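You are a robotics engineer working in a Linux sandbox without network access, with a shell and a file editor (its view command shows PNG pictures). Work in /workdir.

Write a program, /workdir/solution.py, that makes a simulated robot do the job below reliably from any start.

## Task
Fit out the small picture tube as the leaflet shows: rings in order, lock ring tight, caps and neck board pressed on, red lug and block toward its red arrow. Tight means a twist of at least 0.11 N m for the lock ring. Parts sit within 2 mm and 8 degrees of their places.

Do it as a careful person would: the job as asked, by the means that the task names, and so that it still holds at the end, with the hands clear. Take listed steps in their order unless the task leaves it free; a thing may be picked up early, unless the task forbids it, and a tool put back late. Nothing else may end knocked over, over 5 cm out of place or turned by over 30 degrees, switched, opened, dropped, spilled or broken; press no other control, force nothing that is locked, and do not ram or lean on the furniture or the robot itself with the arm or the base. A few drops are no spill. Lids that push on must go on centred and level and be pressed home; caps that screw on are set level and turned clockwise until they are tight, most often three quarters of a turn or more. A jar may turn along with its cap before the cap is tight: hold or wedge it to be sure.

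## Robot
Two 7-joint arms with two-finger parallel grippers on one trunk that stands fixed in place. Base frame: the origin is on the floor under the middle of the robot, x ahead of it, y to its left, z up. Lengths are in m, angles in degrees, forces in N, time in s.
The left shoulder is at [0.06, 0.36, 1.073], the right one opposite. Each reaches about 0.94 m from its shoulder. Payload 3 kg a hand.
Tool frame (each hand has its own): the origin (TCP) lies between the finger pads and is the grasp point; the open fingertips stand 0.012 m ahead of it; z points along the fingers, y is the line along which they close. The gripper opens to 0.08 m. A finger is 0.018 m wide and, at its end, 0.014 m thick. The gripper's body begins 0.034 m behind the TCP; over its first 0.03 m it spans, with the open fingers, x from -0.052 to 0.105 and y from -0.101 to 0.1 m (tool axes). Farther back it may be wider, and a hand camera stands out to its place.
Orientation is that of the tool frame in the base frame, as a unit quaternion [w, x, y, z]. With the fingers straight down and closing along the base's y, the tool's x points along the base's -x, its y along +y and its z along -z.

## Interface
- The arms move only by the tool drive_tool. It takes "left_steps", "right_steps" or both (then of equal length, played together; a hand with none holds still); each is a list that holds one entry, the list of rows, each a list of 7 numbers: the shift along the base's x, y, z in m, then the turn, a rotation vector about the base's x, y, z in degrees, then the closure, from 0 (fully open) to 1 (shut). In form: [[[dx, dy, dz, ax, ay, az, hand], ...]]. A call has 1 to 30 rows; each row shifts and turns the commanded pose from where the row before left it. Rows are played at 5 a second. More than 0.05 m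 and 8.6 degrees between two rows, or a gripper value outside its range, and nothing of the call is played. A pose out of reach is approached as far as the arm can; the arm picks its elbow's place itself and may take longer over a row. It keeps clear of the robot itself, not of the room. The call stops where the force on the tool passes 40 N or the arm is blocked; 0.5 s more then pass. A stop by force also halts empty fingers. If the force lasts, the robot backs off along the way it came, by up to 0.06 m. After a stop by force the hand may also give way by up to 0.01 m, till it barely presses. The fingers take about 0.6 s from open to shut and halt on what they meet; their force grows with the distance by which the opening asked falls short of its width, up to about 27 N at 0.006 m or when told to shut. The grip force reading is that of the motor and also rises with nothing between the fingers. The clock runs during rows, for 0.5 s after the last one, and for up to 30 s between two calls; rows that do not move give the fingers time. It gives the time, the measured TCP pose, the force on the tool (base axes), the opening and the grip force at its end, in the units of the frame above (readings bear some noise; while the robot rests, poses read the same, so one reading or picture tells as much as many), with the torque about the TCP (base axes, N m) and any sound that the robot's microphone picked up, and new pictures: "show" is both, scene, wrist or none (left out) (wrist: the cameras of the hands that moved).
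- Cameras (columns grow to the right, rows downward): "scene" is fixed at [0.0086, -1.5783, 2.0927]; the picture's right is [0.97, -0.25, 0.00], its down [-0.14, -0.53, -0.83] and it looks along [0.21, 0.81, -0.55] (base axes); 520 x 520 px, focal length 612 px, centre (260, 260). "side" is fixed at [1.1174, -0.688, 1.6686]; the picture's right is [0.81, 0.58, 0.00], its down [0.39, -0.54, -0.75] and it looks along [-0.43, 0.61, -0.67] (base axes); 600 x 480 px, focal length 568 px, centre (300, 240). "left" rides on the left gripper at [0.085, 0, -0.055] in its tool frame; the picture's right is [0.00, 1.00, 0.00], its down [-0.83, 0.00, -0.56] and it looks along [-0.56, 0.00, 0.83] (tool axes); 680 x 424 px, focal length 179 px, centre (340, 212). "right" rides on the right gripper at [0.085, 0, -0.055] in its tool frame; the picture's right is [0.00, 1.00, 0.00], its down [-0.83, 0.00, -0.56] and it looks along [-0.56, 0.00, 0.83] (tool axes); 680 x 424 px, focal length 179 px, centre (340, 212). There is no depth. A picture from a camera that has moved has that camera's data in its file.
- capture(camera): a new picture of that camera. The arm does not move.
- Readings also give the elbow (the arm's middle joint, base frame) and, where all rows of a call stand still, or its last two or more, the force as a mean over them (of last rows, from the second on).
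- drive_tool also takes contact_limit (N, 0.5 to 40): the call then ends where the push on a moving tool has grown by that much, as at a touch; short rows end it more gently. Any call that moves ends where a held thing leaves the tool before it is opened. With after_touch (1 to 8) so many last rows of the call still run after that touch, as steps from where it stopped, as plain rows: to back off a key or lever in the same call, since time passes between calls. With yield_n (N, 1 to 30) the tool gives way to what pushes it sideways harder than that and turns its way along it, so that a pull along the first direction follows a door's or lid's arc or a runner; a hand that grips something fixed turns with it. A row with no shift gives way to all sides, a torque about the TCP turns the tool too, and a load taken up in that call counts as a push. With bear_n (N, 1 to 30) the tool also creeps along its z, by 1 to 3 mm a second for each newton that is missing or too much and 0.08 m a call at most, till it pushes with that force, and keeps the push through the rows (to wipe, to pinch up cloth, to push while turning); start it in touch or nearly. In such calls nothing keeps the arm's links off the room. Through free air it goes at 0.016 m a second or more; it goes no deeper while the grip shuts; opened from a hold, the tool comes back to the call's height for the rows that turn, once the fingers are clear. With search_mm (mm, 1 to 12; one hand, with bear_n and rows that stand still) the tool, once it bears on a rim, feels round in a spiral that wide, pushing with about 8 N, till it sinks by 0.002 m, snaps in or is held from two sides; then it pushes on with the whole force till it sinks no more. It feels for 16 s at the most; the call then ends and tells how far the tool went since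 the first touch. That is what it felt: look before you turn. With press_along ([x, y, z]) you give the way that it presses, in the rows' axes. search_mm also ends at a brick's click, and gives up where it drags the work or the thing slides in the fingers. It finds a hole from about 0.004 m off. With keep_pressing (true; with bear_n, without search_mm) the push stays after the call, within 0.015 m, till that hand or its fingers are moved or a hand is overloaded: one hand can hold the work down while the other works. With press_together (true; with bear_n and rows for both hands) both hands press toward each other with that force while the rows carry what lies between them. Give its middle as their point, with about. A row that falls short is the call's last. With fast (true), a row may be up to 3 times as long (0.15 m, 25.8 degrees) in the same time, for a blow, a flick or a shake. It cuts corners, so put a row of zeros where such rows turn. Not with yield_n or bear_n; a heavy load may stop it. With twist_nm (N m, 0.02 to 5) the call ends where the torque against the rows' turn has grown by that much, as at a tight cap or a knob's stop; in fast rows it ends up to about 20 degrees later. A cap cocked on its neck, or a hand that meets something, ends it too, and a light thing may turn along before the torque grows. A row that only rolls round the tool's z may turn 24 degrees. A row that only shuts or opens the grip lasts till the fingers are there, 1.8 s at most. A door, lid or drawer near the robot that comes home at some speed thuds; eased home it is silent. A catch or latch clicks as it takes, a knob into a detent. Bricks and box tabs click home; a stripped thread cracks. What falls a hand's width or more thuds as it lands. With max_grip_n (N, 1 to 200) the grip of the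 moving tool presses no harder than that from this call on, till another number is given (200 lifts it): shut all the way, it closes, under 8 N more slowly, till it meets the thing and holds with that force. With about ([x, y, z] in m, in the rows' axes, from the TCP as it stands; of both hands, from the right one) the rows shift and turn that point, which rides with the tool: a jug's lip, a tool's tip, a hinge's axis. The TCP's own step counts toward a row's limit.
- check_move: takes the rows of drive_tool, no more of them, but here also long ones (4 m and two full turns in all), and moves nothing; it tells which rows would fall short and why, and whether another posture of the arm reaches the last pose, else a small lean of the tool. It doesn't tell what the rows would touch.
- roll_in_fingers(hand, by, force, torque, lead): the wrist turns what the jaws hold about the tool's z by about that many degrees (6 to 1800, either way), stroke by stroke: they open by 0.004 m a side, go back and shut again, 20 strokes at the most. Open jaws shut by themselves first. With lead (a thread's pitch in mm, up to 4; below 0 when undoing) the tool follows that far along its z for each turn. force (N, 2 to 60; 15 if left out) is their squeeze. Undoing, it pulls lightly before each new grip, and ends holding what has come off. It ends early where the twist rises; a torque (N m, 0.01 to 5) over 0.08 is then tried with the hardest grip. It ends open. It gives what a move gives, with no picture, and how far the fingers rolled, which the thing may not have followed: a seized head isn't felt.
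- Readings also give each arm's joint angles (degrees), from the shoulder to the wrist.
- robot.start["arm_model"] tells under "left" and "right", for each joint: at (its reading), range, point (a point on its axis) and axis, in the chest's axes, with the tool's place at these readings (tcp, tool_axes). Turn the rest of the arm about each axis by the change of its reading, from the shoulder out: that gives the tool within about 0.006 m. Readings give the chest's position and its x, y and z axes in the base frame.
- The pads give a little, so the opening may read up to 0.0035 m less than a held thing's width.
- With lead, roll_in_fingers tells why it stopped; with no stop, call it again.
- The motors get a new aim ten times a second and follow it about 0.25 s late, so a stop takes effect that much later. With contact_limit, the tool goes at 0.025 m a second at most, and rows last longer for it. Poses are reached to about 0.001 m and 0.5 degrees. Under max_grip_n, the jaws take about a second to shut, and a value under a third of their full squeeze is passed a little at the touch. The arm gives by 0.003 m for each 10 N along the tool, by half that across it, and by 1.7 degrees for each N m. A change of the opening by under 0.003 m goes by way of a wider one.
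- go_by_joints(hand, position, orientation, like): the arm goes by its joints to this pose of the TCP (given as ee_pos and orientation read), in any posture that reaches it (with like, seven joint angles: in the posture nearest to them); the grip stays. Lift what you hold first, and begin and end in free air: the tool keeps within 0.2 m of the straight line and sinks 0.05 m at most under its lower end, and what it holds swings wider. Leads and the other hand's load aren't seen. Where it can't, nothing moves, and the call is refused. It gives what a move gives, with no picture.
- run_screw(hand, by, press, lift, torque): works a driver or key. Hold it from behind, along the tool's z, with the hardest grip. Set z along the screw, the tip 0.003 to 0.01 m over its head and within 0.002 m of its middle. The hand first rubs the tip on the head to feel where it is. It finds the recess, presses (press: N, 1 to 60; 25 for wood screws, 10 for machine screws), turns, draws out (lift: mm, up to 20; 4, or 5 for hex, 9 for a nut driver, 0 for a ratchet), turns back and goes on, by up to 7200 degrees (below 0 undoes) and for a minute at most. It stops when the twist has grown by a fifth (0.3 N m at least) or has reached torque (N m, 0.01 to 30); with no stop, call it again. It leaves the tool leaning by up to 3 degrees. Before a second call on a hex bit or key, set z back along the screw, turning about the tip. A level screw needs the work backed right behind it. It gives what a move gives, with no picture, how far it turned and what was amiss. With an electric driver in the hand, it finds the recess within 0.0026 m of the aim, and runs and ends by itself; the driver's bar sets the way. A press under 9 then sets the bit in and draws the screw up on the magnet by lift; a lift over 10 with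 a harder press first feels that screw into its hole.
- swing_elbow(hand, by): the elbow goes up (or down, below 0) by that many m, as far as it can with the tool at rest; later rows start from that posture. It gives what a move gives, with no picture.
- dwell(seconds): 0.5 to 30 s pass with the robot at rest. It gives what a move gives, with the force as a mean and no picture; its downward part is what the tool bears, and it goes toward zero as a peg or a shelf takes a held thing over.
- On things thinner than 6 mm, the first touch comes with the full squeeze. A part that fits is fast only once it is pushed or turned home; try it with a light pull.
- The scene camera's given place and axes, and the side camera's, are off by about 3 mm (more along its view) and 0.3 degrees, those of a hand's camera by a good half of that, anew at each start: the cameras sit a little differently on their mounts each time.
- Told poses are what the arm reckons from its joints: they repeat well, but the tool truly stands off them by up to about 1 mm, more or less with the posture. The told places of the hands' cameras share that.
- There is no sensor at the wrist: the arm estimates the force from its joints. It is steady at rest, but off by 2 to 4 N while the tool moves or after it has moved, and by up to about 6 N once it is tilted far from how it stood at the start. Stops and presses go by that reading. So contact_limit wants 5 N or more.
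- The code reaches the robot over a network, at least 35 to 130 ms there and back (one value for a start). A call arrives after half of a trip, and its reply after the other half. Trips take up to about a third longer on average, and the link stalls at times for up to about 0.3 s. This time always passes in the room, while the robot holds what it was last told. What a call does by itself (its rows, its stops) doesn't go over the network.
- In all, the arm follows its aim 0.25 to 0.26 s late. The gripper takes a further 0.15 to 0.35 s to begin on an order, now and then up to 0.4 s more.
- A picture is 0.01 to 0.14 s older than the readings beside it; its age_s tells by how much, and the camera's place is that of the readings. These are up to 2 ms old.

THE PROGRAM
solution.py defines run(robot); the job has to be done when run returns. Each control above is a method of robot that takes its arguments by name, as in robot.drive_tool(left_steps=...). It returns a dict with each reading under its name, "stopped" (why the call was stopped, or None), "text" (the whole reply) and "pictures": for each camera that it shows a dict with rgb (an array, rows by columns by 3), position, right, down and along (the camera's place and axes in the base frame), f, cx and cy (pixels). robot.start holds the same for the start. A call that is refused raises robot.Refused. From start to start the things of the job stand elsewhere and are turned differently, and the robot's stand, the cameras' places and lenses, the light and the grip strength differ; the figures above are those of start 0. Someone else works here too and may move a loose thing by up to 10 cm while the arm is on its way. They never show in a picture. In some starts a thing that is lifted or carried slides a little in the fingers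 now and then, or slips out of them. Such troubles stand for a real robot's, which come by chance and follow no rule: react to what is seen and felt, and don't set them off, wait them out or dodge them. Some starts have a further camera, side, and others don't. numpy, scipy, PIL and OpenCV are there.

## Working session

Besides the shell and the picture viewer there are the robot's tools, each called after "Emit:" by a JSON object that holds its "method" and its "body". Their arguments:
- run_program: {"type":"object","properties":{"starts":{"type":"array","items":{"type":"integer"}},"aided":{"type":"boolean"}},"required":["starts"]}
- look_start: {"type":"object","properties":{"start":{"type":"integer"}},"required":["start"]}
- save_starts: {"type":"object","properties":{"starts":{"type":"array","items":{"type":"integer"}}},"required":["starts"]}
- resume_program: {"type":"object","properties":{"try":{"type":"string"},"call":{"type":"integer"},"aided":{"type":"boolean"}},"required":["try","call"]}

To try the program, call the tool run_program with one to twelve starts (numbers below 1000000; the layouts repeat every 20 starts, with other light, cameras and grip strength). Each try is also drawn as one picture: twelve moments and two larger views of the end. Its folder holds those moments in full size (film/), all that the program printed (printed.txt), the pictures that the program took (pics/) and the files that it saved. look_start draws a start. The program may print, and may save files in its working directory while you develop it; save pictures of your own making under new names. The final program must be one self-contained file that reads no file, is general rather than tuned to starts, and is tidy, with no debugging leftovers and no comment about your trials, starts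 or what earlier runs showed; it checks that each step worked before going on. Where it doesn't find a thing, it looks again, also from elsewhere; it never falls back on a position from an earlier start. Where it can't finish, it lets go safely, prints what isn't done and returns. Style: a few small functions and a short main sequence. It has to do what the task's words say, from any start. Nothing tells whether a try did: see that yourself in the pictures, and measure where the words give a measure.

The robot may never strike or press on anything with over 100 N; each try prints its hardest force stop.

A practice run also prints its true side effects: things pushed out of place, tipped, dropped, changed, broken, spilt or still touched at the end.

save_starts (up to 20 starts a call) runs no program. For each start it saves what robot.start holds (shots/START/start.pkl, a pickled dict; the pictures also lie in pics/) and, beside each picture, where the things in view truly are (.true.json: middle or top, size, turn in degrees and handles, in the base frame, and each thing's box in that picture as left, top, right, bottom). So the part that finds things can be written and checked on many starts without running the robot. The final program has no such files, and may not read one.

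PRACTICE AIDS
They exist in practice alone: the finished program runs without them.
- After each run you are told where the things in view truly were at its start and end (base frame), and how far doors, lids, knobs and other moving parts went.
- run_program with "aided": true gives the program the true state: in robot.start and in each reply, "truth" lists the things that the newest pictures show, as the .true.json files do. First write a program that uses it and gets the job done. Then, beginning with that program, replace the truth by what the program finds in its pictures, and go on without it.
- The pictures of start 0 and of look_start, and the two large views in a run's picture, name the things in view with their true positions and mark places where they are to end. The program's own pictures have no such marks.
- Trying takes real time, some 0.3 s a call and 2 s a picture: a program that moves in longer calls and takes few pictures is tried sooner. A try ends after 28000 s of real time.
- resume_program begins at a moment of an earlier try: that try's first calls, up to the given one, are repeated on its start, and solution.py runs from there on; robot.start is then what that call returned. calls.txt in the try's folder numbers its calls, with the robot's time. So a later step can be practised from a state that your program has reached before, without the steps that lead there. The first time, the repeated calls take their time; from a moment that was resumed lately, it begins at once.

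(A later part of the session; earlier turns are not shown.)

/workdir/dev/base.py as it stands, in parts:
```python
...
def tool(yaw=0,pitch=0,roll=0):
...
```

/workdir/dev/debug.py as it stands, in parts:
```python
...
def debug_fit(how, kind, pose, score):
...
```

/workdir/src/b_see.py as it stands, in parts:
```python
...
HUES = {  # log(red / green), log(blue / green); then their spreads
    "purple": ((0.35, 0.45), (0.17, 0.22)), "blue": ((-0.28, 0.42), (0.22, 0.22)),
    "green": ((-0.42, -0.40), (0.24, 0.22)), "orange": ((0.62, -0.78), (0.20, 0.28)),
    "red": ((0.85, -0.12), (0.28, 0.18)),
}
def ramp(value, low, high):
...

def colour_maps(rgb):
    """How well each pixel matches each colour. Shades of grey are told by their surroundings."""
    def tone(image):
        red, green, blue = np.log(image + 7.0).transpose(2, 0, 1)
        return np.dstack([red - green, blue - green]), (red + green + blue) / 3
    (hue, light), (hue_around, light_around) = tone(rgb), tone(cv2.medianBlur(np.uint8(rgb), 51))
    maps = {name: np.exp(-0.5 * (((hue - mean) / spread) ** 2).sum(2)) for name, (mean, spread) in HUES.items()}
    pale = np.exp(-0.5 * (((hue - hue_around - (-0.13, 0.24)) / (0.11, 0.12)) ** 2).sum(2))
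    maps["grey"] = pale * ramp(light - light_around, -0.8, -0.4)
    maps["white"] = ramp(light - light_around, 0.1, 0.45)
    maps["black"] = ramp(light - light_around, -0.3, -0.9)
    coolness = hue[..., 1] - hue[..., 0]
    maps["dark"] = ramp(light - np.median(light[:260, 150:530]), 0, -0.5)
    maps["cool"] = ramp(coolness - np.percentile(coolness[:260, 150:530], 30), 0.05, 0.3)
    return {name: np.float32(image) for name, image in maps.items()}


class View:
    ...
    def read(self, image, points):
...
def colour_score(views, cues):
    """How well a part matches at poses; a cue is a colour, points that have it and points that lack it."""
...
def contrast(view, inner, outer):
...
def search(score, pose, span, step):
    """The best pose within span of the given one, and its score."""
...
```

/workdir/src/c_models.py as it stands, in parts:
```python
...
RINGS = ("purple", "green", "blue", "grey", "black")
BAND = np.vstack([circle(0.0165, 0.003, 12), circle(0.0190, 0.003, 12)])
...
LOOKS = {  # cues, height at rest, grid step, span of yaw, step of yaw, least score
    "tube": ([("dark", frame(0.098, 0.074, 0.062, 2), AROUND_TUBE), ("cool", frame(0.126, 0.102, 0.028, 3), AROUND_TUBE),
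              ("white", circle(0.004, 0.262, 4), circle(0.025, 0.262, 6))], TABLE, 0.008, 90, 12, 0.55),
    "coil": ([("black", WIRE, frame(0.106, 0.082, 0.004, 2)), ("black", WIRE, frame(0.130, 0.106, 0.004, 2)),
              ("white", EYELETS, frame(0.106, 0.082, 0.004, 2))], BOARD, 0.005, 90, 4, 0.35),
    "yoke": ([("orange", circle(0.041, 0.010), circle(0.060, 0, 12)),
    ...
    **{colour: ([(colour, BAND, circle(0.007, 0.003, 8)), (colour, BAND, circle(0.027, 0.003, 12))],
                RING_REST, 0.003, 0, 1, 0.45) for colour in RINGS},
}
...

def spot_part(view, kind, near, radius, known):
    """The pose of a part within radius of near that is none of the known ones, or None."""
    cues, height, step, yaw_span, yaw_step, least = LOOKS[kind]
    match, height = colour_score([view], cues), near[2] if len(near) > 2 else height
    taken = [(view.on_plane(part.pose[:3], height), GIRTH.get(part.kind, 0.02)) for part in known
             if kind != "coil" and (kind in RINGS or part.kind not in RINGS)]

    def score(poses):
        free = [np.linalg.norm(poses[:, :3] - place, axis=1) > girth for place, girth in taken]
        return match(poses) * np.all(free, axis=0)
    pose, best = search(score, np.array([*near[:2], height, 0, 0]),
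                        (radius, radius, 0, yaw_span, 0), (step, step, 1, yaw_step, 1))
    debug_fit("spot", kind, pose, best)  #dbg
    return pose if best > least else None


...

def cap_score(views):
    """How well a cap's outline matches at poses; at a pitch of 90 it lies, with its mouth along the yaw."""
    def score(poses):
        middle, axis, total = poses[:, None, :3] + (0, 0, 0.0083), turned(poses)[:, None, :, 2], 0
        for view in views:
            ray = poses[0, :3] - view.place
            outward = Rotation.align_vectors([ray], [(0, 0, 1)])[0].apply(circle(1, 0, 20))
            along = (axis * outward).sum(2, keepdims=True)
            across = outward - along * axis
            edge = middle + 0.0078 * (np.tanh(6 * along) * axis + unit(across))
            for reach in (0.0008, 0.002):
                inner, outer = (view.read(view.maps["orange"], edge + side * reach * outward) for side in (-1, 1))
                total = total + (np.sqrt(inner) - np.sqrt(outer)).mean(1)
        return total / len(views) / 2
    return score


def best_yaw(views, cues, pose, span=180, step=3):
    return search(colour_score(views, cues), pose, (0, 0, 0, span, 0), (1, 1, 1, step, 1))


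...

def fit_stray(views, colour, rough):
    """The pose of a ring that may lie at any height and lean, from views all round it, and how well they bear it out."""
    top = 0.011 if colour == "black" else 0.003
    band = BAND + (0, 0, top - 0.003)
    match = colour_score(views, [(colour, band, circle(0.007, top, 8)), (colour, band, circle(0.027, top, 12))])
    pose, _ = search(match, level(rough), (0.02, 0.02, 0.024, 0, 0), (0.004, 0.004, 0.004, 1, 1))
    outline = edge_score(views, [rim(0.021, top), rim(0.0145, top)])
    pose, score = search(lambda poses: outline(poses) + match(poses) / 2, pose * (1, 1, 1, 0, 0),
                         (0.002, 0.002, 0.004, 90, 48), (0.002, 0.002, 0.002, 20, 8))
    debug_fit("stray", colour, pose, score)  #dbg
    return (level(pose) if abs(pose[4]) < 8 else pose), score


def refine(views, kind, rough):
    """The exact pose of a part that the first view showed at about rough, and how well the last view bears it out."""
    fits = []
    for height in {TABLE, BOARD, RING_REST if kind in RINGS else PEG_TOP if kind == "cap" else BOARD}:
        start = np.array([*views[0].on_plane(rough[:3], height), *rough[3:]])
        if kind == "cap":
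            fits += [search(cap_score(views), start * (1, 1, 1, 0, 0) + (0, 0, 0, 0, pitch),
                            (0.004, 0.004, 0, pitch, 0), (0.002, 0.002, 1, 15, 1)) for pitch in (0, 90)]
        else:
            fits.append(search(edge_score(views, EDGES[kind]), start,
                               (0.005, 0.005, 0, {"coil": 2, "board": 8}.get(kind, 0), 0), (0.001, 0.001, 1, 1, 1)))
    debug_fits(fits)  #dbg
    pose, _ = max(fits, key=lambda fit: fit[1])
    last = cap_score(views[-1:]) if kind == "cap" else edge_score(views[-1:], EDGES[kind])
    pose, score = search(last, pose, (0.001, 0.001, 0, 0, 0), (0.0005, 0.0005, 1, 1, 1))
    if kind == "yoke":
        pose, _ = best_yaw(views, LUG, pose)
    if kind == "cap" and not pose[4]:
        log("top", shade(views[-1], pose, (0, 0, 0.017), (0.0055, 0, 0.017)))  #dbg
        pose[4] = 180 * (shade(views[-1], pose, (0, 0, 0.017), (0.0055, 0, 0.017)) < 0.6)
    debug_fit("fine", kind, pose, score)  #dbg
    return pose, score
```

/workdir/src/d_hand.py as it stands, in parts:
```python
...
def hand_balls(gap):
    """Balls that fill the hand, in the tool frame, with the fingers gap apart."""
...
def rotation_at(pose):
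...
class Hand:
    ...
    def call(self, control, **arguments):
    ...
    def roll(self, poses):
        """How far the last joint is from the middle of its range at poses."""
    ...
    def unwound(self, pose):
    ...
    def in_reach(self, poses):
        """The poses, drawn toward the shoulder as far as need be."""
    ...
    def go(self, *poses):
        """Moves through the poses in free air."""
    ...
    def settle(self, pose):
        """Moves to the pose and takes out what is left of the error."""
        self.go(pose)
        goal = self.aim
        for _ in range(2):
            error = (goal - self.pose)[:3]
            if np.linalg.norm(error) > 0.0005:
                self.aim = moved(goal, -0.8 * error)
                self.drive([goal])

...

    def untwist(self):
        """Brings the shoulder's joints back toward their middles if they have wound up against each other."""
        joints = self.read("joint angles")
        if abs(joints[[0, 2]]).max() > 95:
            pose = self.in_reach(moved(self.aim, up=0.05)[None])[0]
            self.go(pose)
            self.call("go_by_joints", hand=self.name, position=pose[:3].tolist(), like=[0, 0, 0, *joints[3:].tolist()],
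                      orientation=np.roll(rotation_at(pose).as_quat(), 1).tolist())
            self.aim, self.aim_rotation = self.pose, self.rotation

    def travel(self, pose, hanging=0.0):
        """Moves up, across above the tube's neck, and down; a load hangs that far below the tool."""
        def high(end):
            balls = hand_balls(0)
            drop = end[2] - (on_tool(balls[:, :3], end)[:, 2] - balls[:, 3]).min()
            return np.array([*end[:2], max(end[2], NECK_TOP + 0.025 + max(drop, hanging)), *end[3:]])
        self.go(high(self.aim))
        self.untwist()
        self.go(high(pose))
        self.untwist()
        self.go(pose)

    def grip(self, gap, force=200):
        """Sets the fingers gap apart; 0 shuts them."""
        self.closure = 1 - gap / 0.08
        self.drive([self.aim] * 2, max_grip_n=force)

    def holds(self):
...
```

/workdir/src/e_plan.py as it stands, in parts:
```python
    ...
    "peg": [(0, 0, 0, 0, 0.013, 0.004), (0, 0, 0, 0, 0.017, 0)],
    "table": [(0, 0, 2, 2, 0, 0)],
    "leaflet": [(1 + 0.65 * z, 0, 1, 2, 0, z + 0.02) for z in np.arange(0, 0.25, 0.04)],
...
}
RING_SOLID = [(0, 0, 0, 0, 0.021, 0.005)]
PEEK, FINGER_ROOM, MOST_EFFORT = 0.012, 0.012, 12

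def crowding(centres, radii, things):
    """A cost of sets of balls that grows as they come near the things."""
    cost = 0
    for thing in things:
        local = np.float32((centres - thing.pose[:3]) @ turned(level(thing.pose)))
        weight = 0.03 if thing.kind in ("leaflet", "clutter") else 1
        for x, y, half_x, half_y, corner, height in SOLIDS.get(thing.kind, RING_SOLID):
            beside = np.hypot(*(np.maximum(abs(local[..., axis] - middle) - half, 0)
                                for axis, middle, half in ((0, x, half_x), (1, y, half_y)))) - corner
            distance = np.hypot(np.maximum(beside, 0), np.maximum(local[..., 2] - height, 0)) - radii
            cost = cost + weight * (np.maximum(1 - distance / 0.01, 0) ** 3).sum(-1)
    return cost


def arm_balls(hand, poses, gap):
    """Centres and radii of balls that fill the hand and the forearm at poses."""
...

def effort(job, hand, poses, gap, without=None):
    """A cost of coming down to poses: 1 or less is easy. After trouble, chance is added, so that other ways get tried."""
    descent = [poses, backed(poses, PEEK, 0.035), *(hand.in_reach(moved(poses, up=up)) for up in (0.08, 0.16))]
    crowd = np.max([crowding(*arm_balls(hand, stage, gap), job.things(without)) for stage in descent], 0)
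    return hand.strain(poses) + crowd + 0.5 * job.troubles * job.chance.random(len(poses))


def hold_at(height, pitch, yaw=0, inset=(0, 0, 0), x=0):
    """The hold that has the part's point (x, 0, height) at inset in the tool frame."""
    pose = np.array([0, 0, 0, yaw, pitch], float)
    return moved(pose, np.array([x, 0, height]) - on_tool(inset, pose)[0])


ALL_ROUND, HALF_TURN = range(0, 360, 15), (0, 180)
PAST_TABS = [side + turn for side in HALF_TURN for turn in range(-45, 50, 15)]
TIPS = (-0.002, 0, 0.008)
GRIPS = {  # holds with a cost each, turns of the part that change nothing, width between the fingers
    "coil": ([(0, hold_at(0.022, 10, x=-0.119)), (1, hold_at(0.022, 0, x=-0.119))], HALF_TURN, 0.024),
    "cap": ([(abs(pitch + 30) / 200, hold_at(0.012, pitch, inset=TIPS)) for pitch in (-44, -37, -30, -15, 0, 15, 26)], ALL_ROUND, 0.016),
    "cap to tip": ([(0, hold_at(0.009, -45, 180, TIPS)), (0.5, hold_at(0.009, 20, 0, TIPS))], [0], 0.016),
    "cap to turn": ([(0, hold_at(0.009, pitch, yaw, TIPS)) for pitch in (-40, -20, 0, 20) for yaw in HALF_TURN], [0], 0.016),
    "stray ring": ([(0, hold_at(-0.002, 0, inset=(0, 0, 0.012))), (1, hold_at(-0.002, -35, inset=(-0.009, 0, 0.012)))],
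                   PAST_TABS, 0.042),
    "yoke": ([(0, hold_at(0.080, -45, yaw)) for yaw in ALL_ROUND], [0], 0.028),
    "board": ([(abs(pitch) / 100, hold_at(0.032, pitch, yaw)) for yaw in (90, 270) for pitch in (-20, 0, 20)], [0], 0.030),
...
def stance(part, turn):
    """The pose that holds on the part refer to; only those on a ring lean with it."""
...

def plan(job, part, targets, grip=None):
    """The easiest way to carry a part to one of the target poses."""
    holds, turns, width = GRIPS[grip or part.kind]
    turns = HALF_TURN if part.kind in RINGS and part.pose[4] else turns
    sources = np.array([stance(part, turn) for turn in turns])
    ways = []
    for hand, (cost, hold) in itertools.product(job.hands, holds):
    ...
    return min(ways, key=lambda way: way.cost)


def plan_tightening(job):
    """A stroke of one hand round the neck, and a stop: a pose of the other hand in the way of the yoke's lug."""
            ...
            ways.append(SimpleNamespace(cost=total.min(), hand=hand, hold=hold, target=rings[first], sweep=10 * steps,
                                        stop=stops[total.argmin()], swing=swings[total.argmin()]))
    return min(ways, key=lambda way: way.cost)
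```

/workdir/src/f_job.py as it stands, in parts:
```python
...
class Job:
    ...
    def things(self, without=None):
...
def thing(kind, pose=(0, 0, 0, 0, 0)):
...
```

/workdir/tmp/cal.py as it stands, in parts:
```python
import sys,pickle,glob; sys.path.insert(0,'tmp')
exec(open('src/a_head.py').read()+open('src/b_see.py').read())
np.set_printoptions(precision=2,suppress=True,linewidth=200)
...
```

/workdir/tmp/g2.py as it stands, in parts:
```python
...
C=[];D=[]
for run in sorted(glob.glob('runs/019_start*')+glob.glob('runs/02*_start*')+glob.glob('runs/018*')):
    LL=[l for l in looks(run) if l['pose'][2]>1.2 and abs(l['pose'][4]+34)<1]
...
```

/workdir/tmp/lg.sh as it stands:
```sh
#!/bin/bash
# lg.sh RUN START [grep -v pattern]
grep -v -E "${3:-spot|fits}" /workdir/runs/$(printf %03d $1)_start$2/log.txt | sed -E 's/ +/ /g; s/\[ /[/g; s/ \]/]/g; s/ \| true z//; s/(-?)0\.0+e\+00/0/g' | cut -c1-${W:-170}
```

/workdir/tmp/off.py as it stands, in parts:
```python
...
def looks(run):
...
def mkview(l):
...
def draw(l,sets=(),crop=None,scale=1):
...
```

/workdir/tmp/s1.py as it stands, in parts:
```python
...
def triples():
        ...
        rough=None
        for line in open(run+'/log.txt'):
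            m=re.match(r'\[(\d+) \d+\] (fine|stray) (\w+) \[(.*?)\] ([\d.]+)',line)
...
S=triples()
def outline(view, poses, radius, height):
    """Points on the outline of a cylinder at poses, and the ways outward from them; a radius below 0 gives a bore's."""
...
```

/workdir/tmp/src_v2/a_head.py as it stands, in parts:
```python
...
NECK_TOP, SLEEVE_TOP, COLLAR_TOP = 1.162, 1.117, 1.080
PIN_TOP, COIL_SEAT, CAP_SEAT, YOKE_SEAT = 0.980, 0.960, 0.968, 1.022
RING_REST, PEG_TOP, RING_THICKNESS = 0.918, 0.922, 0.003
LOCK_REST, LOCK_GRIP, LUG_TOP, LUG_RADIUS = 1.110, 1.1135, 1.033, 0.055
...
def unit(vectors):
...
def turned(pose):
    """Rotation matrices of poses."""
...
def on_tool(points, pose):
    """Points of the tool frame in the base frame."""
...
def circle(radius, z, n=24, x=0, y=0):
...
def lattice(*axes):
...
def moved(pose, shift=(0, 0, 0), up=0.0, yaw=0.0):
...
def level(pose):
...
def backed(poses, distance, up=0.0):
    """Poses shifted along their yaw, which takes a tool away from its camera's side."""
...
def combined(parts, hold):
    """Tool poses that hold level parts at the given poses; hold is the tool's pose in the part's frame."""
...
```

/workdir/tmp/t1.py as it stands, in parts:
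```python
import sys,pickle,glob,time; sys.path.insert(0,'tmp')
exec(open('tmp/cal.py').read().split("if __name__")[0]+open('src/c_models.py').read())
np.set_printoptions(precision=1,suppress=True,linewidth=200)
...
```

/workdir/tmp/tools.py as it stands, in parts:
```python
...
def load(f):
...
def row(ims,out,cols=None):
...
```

```bash
cd /workdir; sed -i "s/+glob.glob('runs\/018\*')//" tmp/g2.py; python3 tmp/g2.py
```

```text
25 31
0 {'table': (12, array([0.07, 0.09, 0.23, 0.29, 0.37, 0.39, 0.4 ])), 'peg': (27, array([0.63, 0.67, 0.7 , 0.74, 0.77, 0.79, 0.82])), 'false': (56, array([0.13, 0.16, 0.19, 0.21, 0.25, 0.35, 0.48]))}
1 {'table': (12, array([0.23, 0.32, 0.63, 0.74, 0.83, 0.85, 0.86])), 'peg': (27, array([0.84, 0.92, 0.94, 0.96, 0.98, 0.98, 0.99])), 'false': (56, array([0.27, 0.28, 0.3 , 0.35, 0.4 , 0.47, 0.59]))}
2 {'table': (12, array([0.16, 0.27, 0.51, 0.6 , 0.64, 0.67, 0.69])), 'peg': (27, array([0.78, 0.86, 0.89, 0.92, 0.94, 0.94, 0.96])), 'false': (56, array([0.22, 0.25, 0.26, 0.29, 0.34, 0.43, 0.57]))}
3 {'table': (12, array([0.17, 0.25, 0.55, 0.65, 0.74, 0.77, 0.79])), 'peg': (27, array([0.82, 0.91, 0.93, 0.95, 0.96, 0.97, 0.98])), 'false': (56, array([0.24, 0.26, 0.28, 0.32, 0.36, 0.46, 0.6 ]))}
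```

```bash
cd /workdir; W=330 tmp/lg.sh 21 15 'spot|fits|inhand|tube tube' | grep -E -B3 -A6 "joint 4" | head -40; python3 - <<'E'
import pickle,numpy as np
np.set_printoptions(precision=3,suppress=True,linewidth=200)
J=pickle.load(open('/workdir/runs/021_start15/joints.pkl','rb'))
L=[j for j in J if j[1]=='left']
k=[i for i,j in enumerate(L) if j[3][3]<30][0]
for j in L[k-3:k+8]: print(j[0],j[2],j[3],j[4])
E
```

```text
[120 159] DROPPED from 0.245 [0.7477 -0.0856 0.918 0.9375 0.] []
[120 159] TROUBLE ring 1 dropped on purpose
[120 159] ===== ring 1
[125 166] >> l left hand out of reach, approached as far as the arm can: row 1 (row 1: joint 4 at its end (1 is at the shoulder); short by 0.04 m and 4.0 degrees) [0.7198 -0.0729 1.2004 -149.1202 -40.1388] [1.4 1.5 0.5]
[125 166] TROUBLE ring 1 a pose was out of reach
[125 166] ===== ring 1
[128 169] >> l left hand out of reach, approached as far as the arm can: row 1 (row 1: joint 4 at its end (1 is at the shoulder); short by 0.04 m and 4.0 degrees) [0.7197 -0.0728 1.2008 -148.9637 -39.722] [3. 0.4 0.9]
[128 169] TROUBLE ring 1 a pose was out of reach
[128 169] FAILED ring 1
[131 172] >> l left hand out of reach, approached as far as the arm can: row 1 (row 1: joint 4 at its end (1 is at the shoulder); short by 0.04 m and 4.0 degrees) [0.7189 -0.072 1.202 -148.977 -39.618] [1.4 0.2 -0.3]
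[131 172] ===== ring 2
[131 172] way grey right 0.8 [0.6097 -0.217 0.9269 135. -40.] [0.7032 0.1323 1.1119 195.0312 -40.]
[133 174] >> l left hand out of reach, approached as far as the arm can: row 1 (row 1: joint 4 at its end (1 is at the shoulder); short by 0.039 m and 4.0 degrees) [0.7184 -0.0726 1.2024 -148.8421 -39.6078] [1.5 -0.1 0.]
[133 174] TROUBLE ring 2 a pose was out of reach
[133 174] ===== ring 2
[136 177] >> l left hand out of reach, approached as far as the arm can: row 1 (row 1: joint 4 at its end (1 is at the shoulder); short by 0.04 m and 4.0 degrees) [0.7174 -0.0721 1.2037 -148.8908 -39.6366] [2. 0.3 -1.5]
[136 177] TROUBLE ring 2 a pose was out of reach
[136 177] ===== ring 2
[139 181] >> l left hand out of reach, approached as far as the arm can: row 1 (row 1: joint 4 at its end (1 is at the shoulder); short by 0.04 m and 4.0 degrees) [0.7174 -0.0721 1.2043 -148.9039 -39.5327] [1.4 1.1 -0.8]
[139 181] TROUBLE ring 2 a pose was out of reach
[139 181] FAILED ring 2
[142 183] >> l left hand out of reach, approached as far as the arm can: row 1 (row 1: joint 4 at its end (1 is at the shoulder); short by 0.039 m and 4.0 degrees) [0.7165 -0.0723 1.2052 -148.906 -39.3626] [1.3 0.2 0.1]
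[142 183] ===== ring 3
[142 183] way green left 0.8 [0.6098 -0.0865 0.9269 225. -40.] [0.703 0.1333 1.1119 180.0312 -40.]
[143 185] >> l left hand out of reach, approached as far as the arm can: row 1 (row 1: joint 4 at its end (1 is at the shoulder); short by 0.033 m and 2.0 degrees) [0.7153 -0.0726 1.2032 -148.906 -39.3626] [1.4 0.7 0.]
[143 185] TROUBLE ring 3 a pose was out of reach
[143 185] ===== ring 3
[146 188] >> l left hand out of reach, approached as far as the arm can: row 1 (row 1: joint 4 at its end (1 is at the shoulder); short by 0.039 m and 4.0 degrees) [0.7152 -0.0734 1.2034 -148.906 -39.3626] [1.8 1. -0.2]
[146 188] TROUBLE ring 3 a pose was out of reach
[146 188] ===== ring 3
[149 190] >> l left hand out of reach, approached as far as the arm can: row 1 (row 1: joint 4 at its end (1 is at the shoulder); short by 0.039 m and 4.0 degrees) [0.7146 -0.0726 1.204 -148.874 -39.0597] [2. 1.5 0.1]
[149 190] TROUBLE ring 3 a pose was out of reach
[149 190] FAILED ring 3
[152 193] >> l left hand out of reach, approached as far as the arm can: row 1 (row 1: joint 4 at its end (1 is at the shoulder); short by 0.038 m and 4.0 degrees) [0.7141 -0.0724 1.205 -148.8265 -38.7662] [2.9 0.7 -0.5]
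[152 193] ===== ring 4
[152 193] way green right 0.8 [0.6774 -0.217 0.9269 135. -40.] [0.7032 0.1323 1.1119 195.0312 -40.]
[154 195] >> l left hand out of reach, approached as far as the arm can: row 1 (row 1: joint 4 at its end (1 is at the shoulder); short by 0.039 m and 4.0 degrees) [0.7135 -0.0718 1.205 -148.8265 -38.7662] [1.6 0.8 0.4]
[154 195] TROUBLE ring 4 a pose was out of reach
[154 195] ===== ring 4
[157 197] >> l left hand out of reach, approached as far as the arm can: row 1 (row 1: joint 4 at its end (1 is at the shoulder); short by 0.039 m and 4.0 degrees) [0.7134 -0.072 1.2058 -148.8265 -38.7662] [1.4 0.6 0.8]
114 [   0.745   -0.088    0.926 -149.035  -39.978] [ 35.5  55.9   7.5  60.  -52.   60.5 -84.5] [0.304 0.173 1.182]
115 [   0.745   -0.088    0.95  -148.948  -39.996] [ 35.4  54.    7.8  60.2 -51.3  61.9 -85.9] [0.301 0.175 1.193]
116 [   0.735   -0.081    1.15  -148.95   -39.826] [  36.8   46.1    9.5   46.7  -46.    78.6 -100.3] [0.279 0.179 1.234]
117 [   0.741   -0.086    1.171 -149.109  -39.893] [  47.8   57.5  -22.4   26.2  -18.1   82.9 -111.4] [0.29  0.153 1.179]
118 [   0.741   -0.085    1.171 -149.109  -39.893] [  47.8   57.4  -22.4   26.2  -18.2   82.9 -111.4] [0.29  0.153 1.179]
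119 [   0.741   -0.085    1.171 -149.109  -39.893] [  47.8   57.4  -22.4   26.2  -18.2   82.9 -111.4] [0.29  0.153 1.179]
```

```bash
cd /workdir; cp -r src tmp/src_v3; python3 - <<'E'
import re
p='src/b_see.py'; s=open(p).read()
old=s[s.index('    pale = np.exp'):s.index('    maps["white"]')]
new='''    cooler, aside = ((hue - hue_around) @ way for way in ((-0.45, 0.89), (0.89, 0.45)))
    pale = ramp(cooler, 0.02, 0.12) * ramp(cooler, 0.6, 0.4) * np.exp(-50 * aside ** 2)
    maps["grey"] = pale * ramp(light - light_around, -0.8, -0.4)
'''
s=s.replace(old,new); open(p,'w').write(s)
E
cat > tmp/s2.py <<'E'
src=open('/workdir/tmp/s1.py').read(); exec(src[:src.index('def outline(')])
def outline_score(views, colour, height, radii, k=8, shrink=1.0, we=0):
    def score(poses):
        axis, total = turned(poses)[:, None, :, 2], 0
        for view, radius in itertools.product(views, radii):
            outward = Rotation.align_vectors([poses[0, :3] - view.place], [(0, 0, 1)])[0].apply(circle(1, 0, 20))
            along = (axis * outward).sum(2, keepdims=True)
            edge = poses[:, None, :3] + height / 2 * (shrink*np.tanh(k * along) * axis + (0, 0, 1)) + radius * unit(outward - along * axis)
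            for reach in (0.0008, 0.002):
                inner, outer = (view.read(view.maps[colour], edge + side * reach * outward) for side in (-1, 1))
                total = total + (np.sqrt(inner) - np.sqrt(outer)).mean(1)
            if we: total=total+we*contrast(view,edge-0.0008*outward,edge+0.0008*outward)
        return total / len(views) / len(radii) / 2
    return score
def fit2(views,colour,rough,**k):
    height = 0.011 if colour == "black" else 0.003
    band = BAND + (0, 0, height/2 - 0.003)
    match = colour_score(views, [(colour, band, circle(0.007, height/2, 8)), (colour, band, circle(0.027, height/2, 12))])
    pose, _ = search(match, level(rough), (0.02, 0.02, 0.024, 0, 0), (0.004, 0.004, 0.004, 1, 1))
    return search(outline_score(views,colour,height,(0.021,-0.0145),**k), pose * (1, 1, 1, 0, 0), (0.002, 0.002, 0.004, 90, 48), (0.002, 0.002, 0.002, 20, 8))
V=[[mkview(l) for l in s[5]] for s in S]
for k in (dict(),dict(we=2),dict(k=6,we=4)):
    R=[];t0=time.time()
    for (run,c,rough,old,t,ls),views in zip(S,V):
        p,s=fit2(views,c,rough,**k)
        h=0.0055 if c=='black' else 0.0015
        tilt=min(t['tilt'],180-t['tilt'])
        R.append([(p[2]+h-t['centre'][2])*1000,abs(p[4])-tilt,s,(old[2]+h-t['centre'][2])*1000,abs(old[4])-tilt,c=='black',c=='grey',tilt>0,np.linalg.norm(p[:2]-t['centre'][:2])*1000])
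    R=np.array(R); print(k,len(R),(time.time()-t0)/len(R))
    for name,m in (('black',R[:,5]>0),('grey',R[:,6]>0),('flat',(R[:,5]+R[:,6]+R[:,7])==0),('lean',((R[:,5]+R[:,6])==0)&(R[:,7]>0))):
        print('  ',name,m.sum(),'z',np.percentile(R[m,0],[0,50,100]).round(1),'tilt',np.percentile(R[m,1],[0,50,100]).round(1),'score',np.percentile(R[m,2],[0,50]).round(2),'xy',R[m,8].max().round(1))
E
python3 tmp/s2.py
```

```text
{} 46 0.43180041727812396
   black 15 z [-2.4 -1.5 -0.9] tilt [ 7.8 10.  13.2] score [0.42 0.48] xy 1.7
   grey 3 z [-0.5  0.1  0.2] tilt [-1.2  0.2  2.8] score [0.72 0.75] xy 1.0
   flat 15 z [-0.9 -0.1  0.7] tilt [0.2 1.5 4.8] score [0.39 0.64] xy 1.3
   lean 13 z [-2.1 -1.3  0.1] tilt [0.  2.  3.5] score [0.4  0.62] xy 1.4
{'we': 2} 46 0.6917682678803153
   black 15 z [-2.  -1.4 -0.7] tilt [ 0.5  8.5 11.2] score [0.84 0.97] xy 1.4
   grey 3 z [-0.4  0.1  0.3] tilt [-0.8  0.   1.2] score [1.14 1.15] xy 0.7
   flat 15 z [-0.9 -0.1  0.8] tilt [0.  1.  6.5] score [0.76 0.97] xy 1.2
   lean 13 z [-2.1 -1.1  0.1] tilt [0.2 2.  2.8] score [0.76 1.01] xy 1.4
{'k': 6, 'we': 4} 46 0.7452683967092762
   black 15 z [-1.8 -1.2 -0.7] tilt [ 0.   3.8 10.2] score [1.26 1.46] xy 1.3
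   grey 3 z [-0.4  0.2  0.5] tilt [-1.  -0.5  0.2] score [1.54 1.55] xy 0.7
   flat 15 z [-1.  -0.   1.3] tilt [0.2 1.  4.5] score [1.12 1.32] xy 1.2
   lean 13 z [-2.  -1.2  0.2] tilt [1.  1.8 2.8] score [1.11 1.37] xy 1.4
```

```bash
cd /workdir; python3 - <<'E'
def sub(p,old,new,count=1):
    s=open(p).read(); assert old in s,(p,old); open(p,'w').write(s.replace(old,new,count))
def between(p,a,b,new):
    s=open(p).read(); i=s.index(a); j=s.index(b,i); open(p,'w').write(s[:i]+new+s[j:])
p='src/c_models.py'
sub(p,"RING_REST, 0.003, 0, 1, 0.45) for colour in RINGS}","RING_REST, 0.003, 0, 1, 0.6 if colour == \"grey\" else 0.45) for colour in RINGS}")
between(p,'def cap_score','def best_yaw','''def outline_score(views, colour, height, *radii):
    """How well a cylinder's outline matches at poses; a radius below 0 is that of its bore."""
    def score(poses):
        axis, total = turned(poses)[:, None, :, 2], 0
        for view, radius in itertools.product(views, radii):
            outward = Rotation.align_vectors([poses[0, :3] - view.place], [(0, 0, 1)])[0].apply(circle(1, 0, 20))
            along = (axis * outward).sum(2, keepdims=True)
            edge = poses[:, None, :3] + height / 2 * (np.tanh(7 * along) * axis + (0, 0, 1)) + radius * unit(outward - along * axis)
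            for reach in (0.0008, 0.002):
                inner, outer = (view.read(view.maps[colour], edge + side * reach * outward) for side in (-1, 1))
                total = total + (np.sqrt(inner) - np.sqrt(outer)).mean(1)
        return total / len(views) / len(radii) / 2
    return score


def cap_score(views):
    """How well a cap matches at poses; at a pitch of 90 it lies, with its mouth along the yaw."""
    return outline_score(views, "orange", 0.0162, 0.0078)


''')
between(p,'def fit_stray','def refine','''def fit_stray(views, colour, rough):
    """The pose of a ring that may lie at any height and lean, from views all round it, and how well they bear it out."""
    height, least_lean = (LOCK_THICKNESS, 15) if colour == "black" else (RING_THICKNESS, 8)
    pose, _ = search(colour_score(views, LOOKS[colour][0]), level(rough), (0.02, 0.02, 0.024, 0, 0), (0.004, 0.004, 0.004, 1, 1))
    pose, score = search(outline_score(views, colour, height, 0.021, -0.0145), pose * (1, 1, 1, 0, 0),
                         (0.002, 0.002, 0.006, 90, 48), (0.002, 0.002, 0.002, 20, 8))
    debug_fit("stray", colour, pose, score)  #dbg
    return (level(pose) if abs(pose[4]) < least_lean else pose), score


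''')
sub('src/a_head.py','RING_REST, PEG_TOP, RING_THICKNESS = 0.918, 0.922, 0.003','RING_REST, PEG_TOP, RING_THICKNESS, LOCK_THICKNESS = 0.918, 0.922, 0.003, 0.011')
E
cat > tmp/s3.py <<'E'
src=open('/workdir/tmp/s1.py').read(); exec(src[:src.index('def outline(')])
R=[]
for (run,c,rough,old,t,ls) in S:
    p,s=fit_stray([mkview(l) for l in ls],c,rough)
    h=0.0055 if c=='black' else 0.0015
    tilt=min(t['tilt'],180-t['tilt'])
    R.append([(p[2]+h-t['centre'][2])*1000,abs(p[4])-tilt,s,c=='black',c=='grey',tilt>0,np.linalg.norm(p[:2]-t['centre'][:2])*1000])
R=np.array(R)
for name,m in (('black',R[:,3]>0),('grey',R[:,4]>0),('flat',(R[:,3]+R[:,4]+R[:,5])==0),('lean',((R[:,3]+R[:,4])==0)&(R[:,5]>0))):
    if m.any(): print('  ',name,m.sum(),'z',np.percentile(R[m,0],[0,50,100]).round(1),'tilt',np.percentile(R[m,1],[0,50,100]).round(1),'score',np.percentile(R[m,2],[0,50]).round(2),'xy',R[m,6].max().round(1))
# caps
R=[]
for run in sorted(glob.glob('runs/02*_start*')):
    L=looks(run); idx={l['call']:i for i,l in enumerate(L)}
    for line in open(run+'/log.txt'):
        m=re.match(r'\[(\d+) \d+\] (spot|fine) cap \[(.*?)\] ([\d.]+)',line)
        if not m: continue
        p=np.array(m[3].split(),float)
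        if m[2]=='spot': rough=p; continue
        i=idx[int(m[1])]; q,s=refine([mkview(l) for l in L[i-1:i+1]],'cap',rough*(1,1,1,0,0))
        if abs(q[2]-p[2])>1e-4 or q[4]!=p[4]: print(run,m[1],p,m[4],q,s)
        R.append([np.linalg.norm((q-p)[:2])*1000,s-float(m[4])])
print(len(R),np.percentile(R,[0,50,90,100],axis=0))
E
python3 tmp/s3.py; cat tmp/p3.py
```

```text
   black 15 z [-2.6 -1.5 -1.1] tilt [ 0.   0.  30.2] score [0.42 0.48] xy 1.5
   grey 3 z [-0.3  0.1  0.2] tilt [-1.2  0.   0.2] score [0.71 0.75] xy 1.0
   flat 15 z [-0.9 -0.1  0.7] tilt [0. 0. 0.] score [0.39 0.64] xy 1.3
   lean 13 z [-2.1 -1.3  0.1] tilt [0.  2.  3.5] score [0.4  0.62] xy 1.4
runs/020_start7 151 [ 0.7538 -0.013   0.9    -2.3438 90.    ] 0.61 [ 0.7546 -0.0131  0.9     0.      0.    ] 0.55015707
runs/020_start7 242 [ 0.5948  0.5191  0.908  47.3438 90.    ] 0.63 [ 0.594   0.5183  0.9    47.8125 90.    ] 0.6565031
runs/020_start7 389 [ 0.754  -0.0129  0.9     0.     90.    ] 0.62 [ 0.7567 -0.0138  0.908   0.      0.    ] 0.58187926
56 [[ 0.007  -0.0598]
 [ 0.1526 -0.0018]
 [ 0.5557  0.0101]
 [ 2.815   0.0265]]
import sys; a=sys.argv[1:]; sys.argv=['x']; __name__='m'
exec(open('/workdir/tmp/p2.py').read())
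for s in eval(a[0]):
  for pull in (0,0.035):
    job=fake(s)
    w=plan(job,job.loose('coil')[0],all_round(job.on_tube(COIL_SEAT),180)); done(w)
    if pull:
        if worst<1.5: continue
        job.move_tube(moved(job.tube.pose,-pull*turned(w.target)[:,0]))
    out=[]; worst=0
    for post in POSTS:
        T=all_round(job.on_tube(CAP_SEAT,post),6); o=[]
        for hand in job.hands:
          for c,hold in GRIPS['cap'][0]:
            ps=combined(T,hold); e=effort(job,hand,ps,0.028); k=e.argmin()
            o.append((e[k],'%s p%d y%d %.1f(%.3f)'%(hand.name[0],hold[4],ps[k,3]%360,e[k],hand.stretch(ps[k]))))
        worst=max(worst,min(o)[0])
        if min(o)[0]>0.5: out.append(str(T[0,:2].round(2))+min(o)[1])
    print(s,pull,job.tube.pose[[0,1,3]].round(2),w.hand.name,'%.1f'%w.cost,'pull dir',(w.target[3]+180)%360,' '.join(out))
```

```bash
cd /workdir; grep -B1 " fine cap" runs/02*/log.txt | grep -v "^--" | paste - - | sed -E 's/ +/ /g' | python3 -c "
import sys,re
for l in sys.stdin:
    f=re.findall(r\"'([\d.]+)/(\d+):([-\d.]+)'\",l)
    up=max(float(s) for h,p,s in f if p=='0'); ly=max(float(s) for h,p,s in f if p=='90')
    t=re.search(r'tilt (\d+)',l)
    if abs(up-ly)<0.08: print(l[5:18],re.search(r'\[(\d+)',l)[1],up,ly,t and t[1],f)
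"
cat > tmp/a1.py <<'E'
exec(open('/workdir/tmp/off.py').read())
L=looks('runs/020_start7'); idx={l['call']:i for i,l in enumerate(L)}
ims=[]
for c in (151,389):
    for l in L[idx[c]-1:idx[c]+1]: ims.append(draw(l,[],((0.754,-0.013,0.908),40),5))
row(ims,'tmp/o.png',4)
E
python3 tmp/a1.py
```

```text
020_start7/lo 76 0.25 0.24 87 [('0.900', '0', '0.25'), ('0.900', '90', '0.24'), ('0.908', '0', '0.25'), ('0.908', '90', '0.19'), ('0.922', '0', '0.23'), ('0.922', '90', '0.18')]
020_start7/lo 151 0.51 0.53 90 [('0.900', '0', '0.51'), ('0.900', '90', '0.53'), ('0.908', '0', '0.42'), ('0.908', '90', '0.38'), ('0.922', '0', '0.22'), ('0.922', '90', '0.24')]
020_start7/lo 355 0.53 0.59 90 [('0.900', '0', '0.53'), ('0.900', '90', '0.59'), ('0.908', '0', '0.41'), ('0.908', '90', '0.34'), ('0.922', '0', '0.30'), ('0.922', '90', '0.16')]
020_start7/lo 389 0.55 0.57 90 [('0.900', '0', '0.52'), ('0.900', '90', '0.57'), ('0.908', '0', '0.55'), ('0.908', '90', '0.52'), ('0.922', '0', '0.50'), ('0.922', '90', '0.33')]Traceback (most recent call last):
  File "<string>", line 5, in <module>
    up=max(float(s) for h,p,s in f if p=='0'); ly=max(float(s) for h,p,s in f if p=='90')
ValueError: max() iterable argument is empty
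```

View /workdir/tmp/o.png

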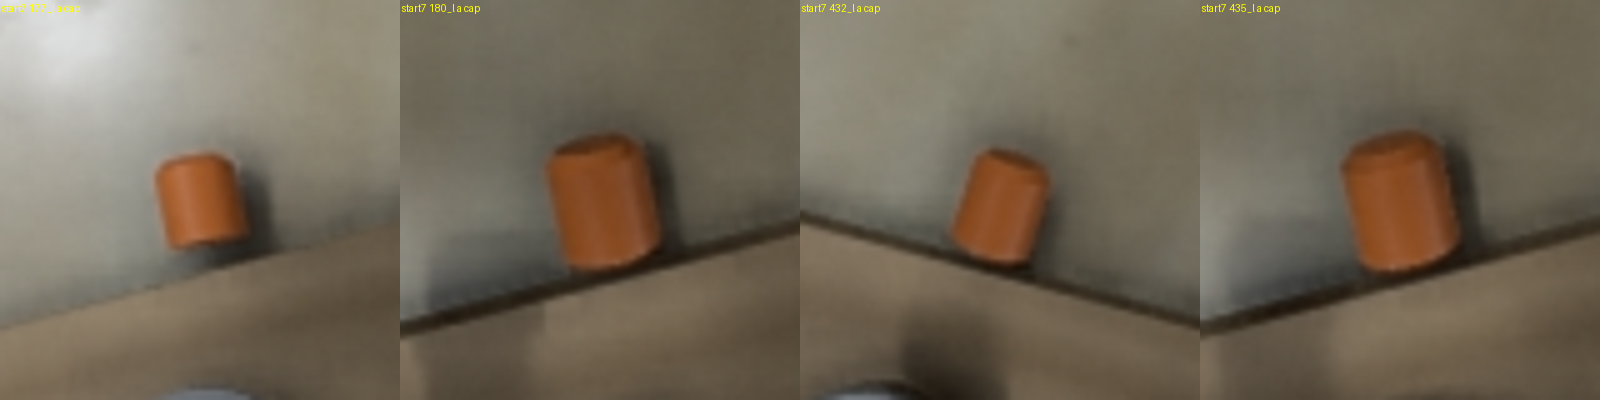

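```bash
cd /workdir; cat > tmp/s3.py <<'E'
src=open('/workdir/tmp/s1.py').read(); exec(src[:src.index('def outline(')])
R=[]
for (run,c,rough,old,t,ls) in S:
    views=[mkview(l) for l in ls]
    p,s=fit_stray(views,c,rough)
    h=0.011 if c=='black' else 0.003
    sc=outline_score(views,c,h,0.021,-0.0145)
    q,s2=search(sc,np.r_[p[:2],RING_REST,0,0],(0.004,0.004,0,0,0),(0.002,0.002,1,1,1))
    f,s3=search(sc,level(p),(0.002,0.002,0.004,0,0),(0.002,0.002,0.002,1,1))
    R.append((c,t['tilt'],t['centre'][2],round(p[4]),round(s,2),round(s2/s,2),round(s3/s,2),round((f[2]+h/2-t['centre'][2])*1000,1)))
for r in sorted(R): print(*r,end=' | ')
E
python3 tmp/s3.py
```

```text
black 0 0.923 0 0.42 0.71 0.93 -2.7 | black 0 0.923 0 0.43 0.82 0.9 -1.3 | black 0 0.923 0 0.45 0.8 0.9 -1.4 | black 0 0.923 0 0.45 0.81 0.91 -1.9 | black 0 0.923 0 0.47 0.82 0.91 -1.8 | black 0 0.923 0 0.48 0.78 0.88 -2.1 | black 0 0.923 0 0.48 0.82 0.92 -1.7 | black 0 0.923 0 0.49 0.79 0.93 -1.8 | black 0 0.923 0 0.49 0.8 0.93 -1.8 | black 0 0.923 0 0.5 0.76 0.92 -2.2 | black 0 0.923 0 0.5 0.77 0.89 -2.1 | black 0 0.923 0 0.5 0.79 0.92 -2.2 | black 0 0.923 0 0.5 0.8 0.91 -1.4 | black 0 0.923 0 0.52 0.84 0.89 -1.4 | black 0 0.923 30 0.45 0.81 0.94 -1.9 | blue 0 0.919 0 0.63 1.0 1.0 0.3 | blue 0 0.919 0 0.64 0.98 1.0 -0.1 | blue 0 0.919 0 0.64 0.99 1.0 -0.3 | blue 0 0.919 0 0.64 1.0 1.0 0.2 | blue 0 0.919 0 0.65 0.98 1.0 -0.4 | blue 0 0.919 0 0.65 0.99 1.0 -0.1 | blue 0 0.919 0 0.69 0.98 1.0 -0.3 | blue 15 0.907 -17 0.62 0.27 0.8 -2.5 | blue 15 0.907 -16 0.62 0.21 0.8 -3.0 | blue 15 0.907 -16 0.66 0.22 0.82 -1.9 | blue 15 0.907 -16 0.68 0.23 0.78 -2.4 | blue 15 0.907 -15 0.63 0.24 0.78 -1.1 | blue 15 0.907 -15 0.66 0.23 0.81 -2.6 | blue 23 0.921 -26 0.6 0.69 0.68 0.3 | blue 23 0.921 -26 0.63 0.69 0.69 1.1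 | blue 23 0.921 -25 0.54 0.63 0.65 1.4 | blue 23 0.921 -25 0.61 0.68 0.67 0.6 | blue 23 0.921 -25 0.62 0.67 0.66 1.6 | green 0 0.919 0 0.39 0.99 1.0 -0.2 | green 0 0.919 0 0.4 0.99 1.0 -0.1 | green 0 0.919 0 0.41 0.99 1.0 -0.0 | green 22 0.92 -26 0.4 0.7 0.71 -1.2 | green 22 0.92 -25 0.43 0.7 0.69 1.8 | grey 0 0.919 0 0.71 1.0 1.0 0.2 | grey 30 0.92 -30 0.78 0.59 0.61 -2.0 | grey 30 0.92 -29 0.75 0.61 0.62 -2.1 | purple 0 0.919 0 0.57 0.97 1.0 -0.8 | purple 0 0.919 0 0.59 0.98 0.98 0.7 | purple 180 0.909 0 0.63 0.33 1.0 0.2 | purple 180 0.909 0 0.64 0.33 1.0 -0.1 | purple 180 0.909 0 0.64 0.33 1.0 0.2 | 
```

```bash
cd /workdir; cat > tmp/ed.py <<'E'
def sub(p,old,new,count=1):
    p='/workdir/src/'+p; s=open(p).read(); assert old in s,(p,old); open(p,'w').write(s.replace(old,new,count))
def span(p,a,b,new):
    p='/workdir/src/'+p; s=open(p).read(); i=s.index(a); j=s.index(b,i) if b else len(s); open(p,'w').write(s[:i]+new+s[j:])
E
python3 - <<'E'
exec(open('/workdir/tmp/ed.py').read())
span('c_models.py','def fit_stray','def refine','''def fit_stray(views, colour, rough):
    """The pose of a ring that may lie at any height and lean, from views all round it, and how well they bear it out."""
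    outline = outline_score(views, colour, thickness(colour), 0.021, -0.0145)
    pose, _ = search(colour_score(views, LOOKS[colour][0]), rough * (1, 1, 1, 0, 0), (0.02, 0.02, 0.024, 0, 0), (0.004, 0.004, 0.004, 1, 1))
    flat, leaning = (search(outline, pose, (0.002, 0.002, 0.006, 2 * lean, lean), (0.002, 0.002, 0.002, 20, 8)) for lean in (0, 48))
    debug_fit("stray", colour, *(flat if flat[1] > 0.85 * leaning[1] else leaning))  #dbg
    return flat if flat[1] > 0.85 * leaning[1] else leaning


''')
sub('a_head.py','RING_REST, PEG_TOP, RING_THICKNESS, LOCK_THICKNESS = 0.918, 0.922, 0.003, 0.011','RING_REST, PEG_TOP, OVER_NECK = 0.918, 0.922, NECK_TOP + 0.012')
sub('c_models.py','def spot_part','''def thickness(colour):
    return 0.011 if colour == "black" else 0.003


def spot_part''')

# hand
sub('d_hand.py','''        goal = self.aim
        for _ in range(2):''','''        goal = self.unwound(pose)
        for _ in range(2):''')
span('d_hand.py','    def untwist','    def grip(','''    def untwist(self):
        """Goes by the joints out of a posture that rows can't undo: a wound-up shoulder or a straight elbow."""
        joints = self.read("joint angles")
        wound_up, straight = abs(joints[[0, 2]]).max() > 95, joints[3] < 33
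        if wound_up or straight:
            pose = self.in_reach(moved(self.aim, up=0.05)[None])[0]
            if not straight:
                self.go(pose)
            self.call("go_by_joints", hand=self.name, position=pose[:3].tolist(), like=[0, 0, 0, max(joints[3], 60), *joints[4:]],
                      orientation=np.roll(rotation_at(pose).as_quat(), 1).tolist())
            self.aim, self.aim_rotation = self.pose, self.rotation

    def travel(self, pose, hanging=0.0):
        """Moves up, across above the tube's neck, and down; a load hangs that far below the tool."""
        def high(end):
            balls = hand_balls(0)
            drop = end[2] - (on_tool(balls[:, :3], end)[:, 2] - balls[:, 3]).min()
            return np.array([*end[:2], max(end[2], NECK_TOP + 0.025 + max(drop, hanging)), *end[3:]])
        if self.read("joint angles")[3] < 33:
            self.untwist()
        self.go(high(self.aim))
        self.untwist()
        self.go(high(pose))
        self.untwist()
        self.go(pose)

''')
sub('d_hand.py','like=[0, 0, 0, max(joints[3], 60), *joints[4:]],','like=[0, 0, 0, *joints[3:].tolist()],')

# plan
sub('e_plan.py','''    "table": [''','''    **{colour: [(0, 0, 0, 0, 0.021, 0.005)] + [(0, 0, 0.029, 0.003, 0, 0.005)] * (colour in HUES) for colour in RINGS},
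    "tray": [(-0.007, -0.036, 0.110, 0.134, 0, 0)],
    "table": [''')
sub('e_plan.py','RING_SOLID = [(0, 0, 0, 0, 0.021, 0.005)]\n','')
sub('e_plan.py','SOLIDS.get(thing.kind, RING_SOLID)','SOLIDS[thing.kind]')
span('e_plan.py','def effort','def hold_at','''def effort(job, hand, poses, gap, without=None, lead_in=(0, 0)):
    """A cost of coming down to poses: 1 or less is easy. After trouble, chance is added, so that other ways get tried."""
    descent = [poses, backed(poses, PEEK, 0.035), *(hand.in_reach(moved(poses, up=up)) for up in (0.08, 0.16))]
    crowd = np.max([crowding(*arm_balls(hand, stage, gap), job.things(without)) for stage in descent], 0)
    strain = np.maximum(hand.strain(poses), hand.strain(backed(poses, *lead_in)))
    return strain + crowd + 0.5 * job.troubles * job.chance.random(len(poses))


''')
sub('e_plan.py','''PAST_TABS = [side + turn for side in HALF_TURN for turn in range(-45, 50, 15)]
TIPS = (-0.002, 0, 0.008)
''','''PAST_TABS = lattice(HALF_TURN, np.arange(-45, 50, 7.5)).sum(1)
TIPS, VERY_TIPS = (-0.002, 0, 0.008), (0, 0, 0.012)
STRAY_HOLDS = [(0, hold_at(-0.002, 0, inset=VERY_TIPS)), (1, hold_at(-0.002, -35, inset=(-0.009, 0, 0.012)))]
''')
span('e_plan.py','    "cap to turn"','    "yoke": ([(0, hold_at(0.080','''    "cap to move": ([(100 * abs(x), hold_at(0.009, pitch, yaw, TIPS, x))
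                     for pitch in (-40, -20, 0, 20) for yaw in HALF_TURN for x in (-0.004, 0, 0.004)]
                    + [(0.5, hold_at(0.0095, 0, yaw, VERY_TIPS)) for yaw in (90, 270)], [0], 0.016),
    "stray ring": (STRAY_HOLDS, PAST_TABS, 0.042),
    "stray ring by its tabs": ([(cost + 1, hold) for cost, hold in STRAY_HOLDS], PAST_TABS + 90, 0.056),
''')
span('e_plan.py','def plan(job','def plan_tightening','''def plan(job, part, targets, grip=None, lead_in=(0, 0)):
    """The easiest way to carry a part to one of the target poses, which it nears from lead_in: so far back and up."""
    holds, turns, width = GRIPS[grip or part.kind]
    turns = HALF_TURN if part.kind in RINGS and part.pose[4] else turns
    sources, gap = np.array([stance(part, turn) for turn in turns]), width + FINGER_ROOM
    ways = []
    for hand, (cost, hold) in itertools.product(job.hands, holds):
        taking = effort(job, hand, combined(sources, hold), gap, part)
        putting = effort(job, hand, combined(targets, hold), gap, part, lead_in)
        ways.append(SimpleNamespace(cost=cost + taking.min() + putting.min(), part=part, hand=hand, grip=grip, hold=hold,
                                    width=width, turn=turns[taking.argmin()], target=targets[putting.argmin()]))
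    return easiest(ways)


def easiest(ways):
    return min(ways, key=lambda way: way.cost)


''')
sub('e_plan.py','''swing=swings[total.argmin()]))
    return min(ways, key=lambda way: way.cost)''','''swing=swings[total.argmin()]))
    return easiest(ways)''')
E
cat tmp/p2.py
```

```text
exec(open('/workdir/tmp/off.py').read())
from truth import truth
N=SimpleNamespace
def P(k,x,y,z,yaw=0): return thing(k,(x,y,z,yaw,0))
def fake(s):
    st=pickle.load(open(f'shots/{s}/start.pkl','rb')); T=truth(s); g=lambda n:[t for t in T if n in t['name']]
    job=Job(N(start=st))
    tu=g('tube')[0]; job.tube=P('tube',*tu['centre'][:2],0.9,tu['yaw'])
    co=g('coil')[0]; a=np.radians(co['yaw']); u=np.array([np.cos(a),np.sin(a)]); c=np.array(co['centre'][:2])
    coil=P('coil',*c,0.908,co['yaw']); yk=g('yoke'); yoke=P('yoke',*(c-0.042*u),0.908,yk[0]['yaw'] if yk else co['yaw']); board=P('board',*(c+0.06*u),0.908,co['yaw'])
    rings=[P('grey',*t['centre'][:2],0.918) for t in g('magnet')+g('spacer')+g('lock')]; L=rings[-1].pose
    caps=[P('cap',*t['centre'][:2],t['centre'][2]-0.008) for t in g('cap')]
    job.parts=[job.tube,coil,yoke,board]+rings+caps
    job.surroundings=[P('table',0,0,0.895),P('leaflet',L[0]+0.1,0,0.9),P('clutter',0,min(L[1]-0.19,min(c.pose[1] for c in caps)-0.035),0.9)]+[thing('peg',r.pose) for r in rings]
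    return job
def sh(w): return '%s%.1f p%d'%(w.hand.name[0].upper(),w.cost,w.hold[4])
def done(w,f=True): w.part.pose=w.target; w.part.fitted=f
if __name__=='__main__':
  for s in eval(sys.argv[1]):
    job=fake(s); t0=time.time()
    w=plan(job,job.loose('coil')[0],all_round(job.on_tube(COIL_SEAT),180)); out=['coil '+sh(w)]; done(w)
    while job.loose('cap'):
        w=next_cap(job); out.append(sh(w)+('peg' if w.target[2]==PEG_TOP else '')); done(w,w.target[2]!=PEG_TOP)
    w=plan(job,job.loose('yoke')[0],job.on_tube(YOKE_SEAT)[None]); out.append('yoke '+sh(w)); done(w)
    ws=[plan(job,r,all_round(job.on_tube(1.103))) for r in job.loose('grey')]
    out.append('rings '+''.join(w.hand.name[0] for w in ws)+' %.1f'%max(w.cost for w in ws))
    t1=time.time(); w=plan_tightening(job); t1=time.time()-t1
    p=combined(w.target,w.hold)
    out.append('tight %s body %d sweep %d stop %d p%d swing %d'%(sh(w),(p[3]+180*(p[4]>0))%360,w.sweep,(w.stop[3]+180)%360,w.stop[4],w.swing))
    w=plan(job,job.loose('board')[0],job.on_tube(NECK_TOP)[None]); out.append('board '+sh(w))
    print(s,job.tube.pose[[0,1,3]].round(2),' | '.join(out),'%.0fs %.1f'%(time.time()-t0,t1),flush=True)
```

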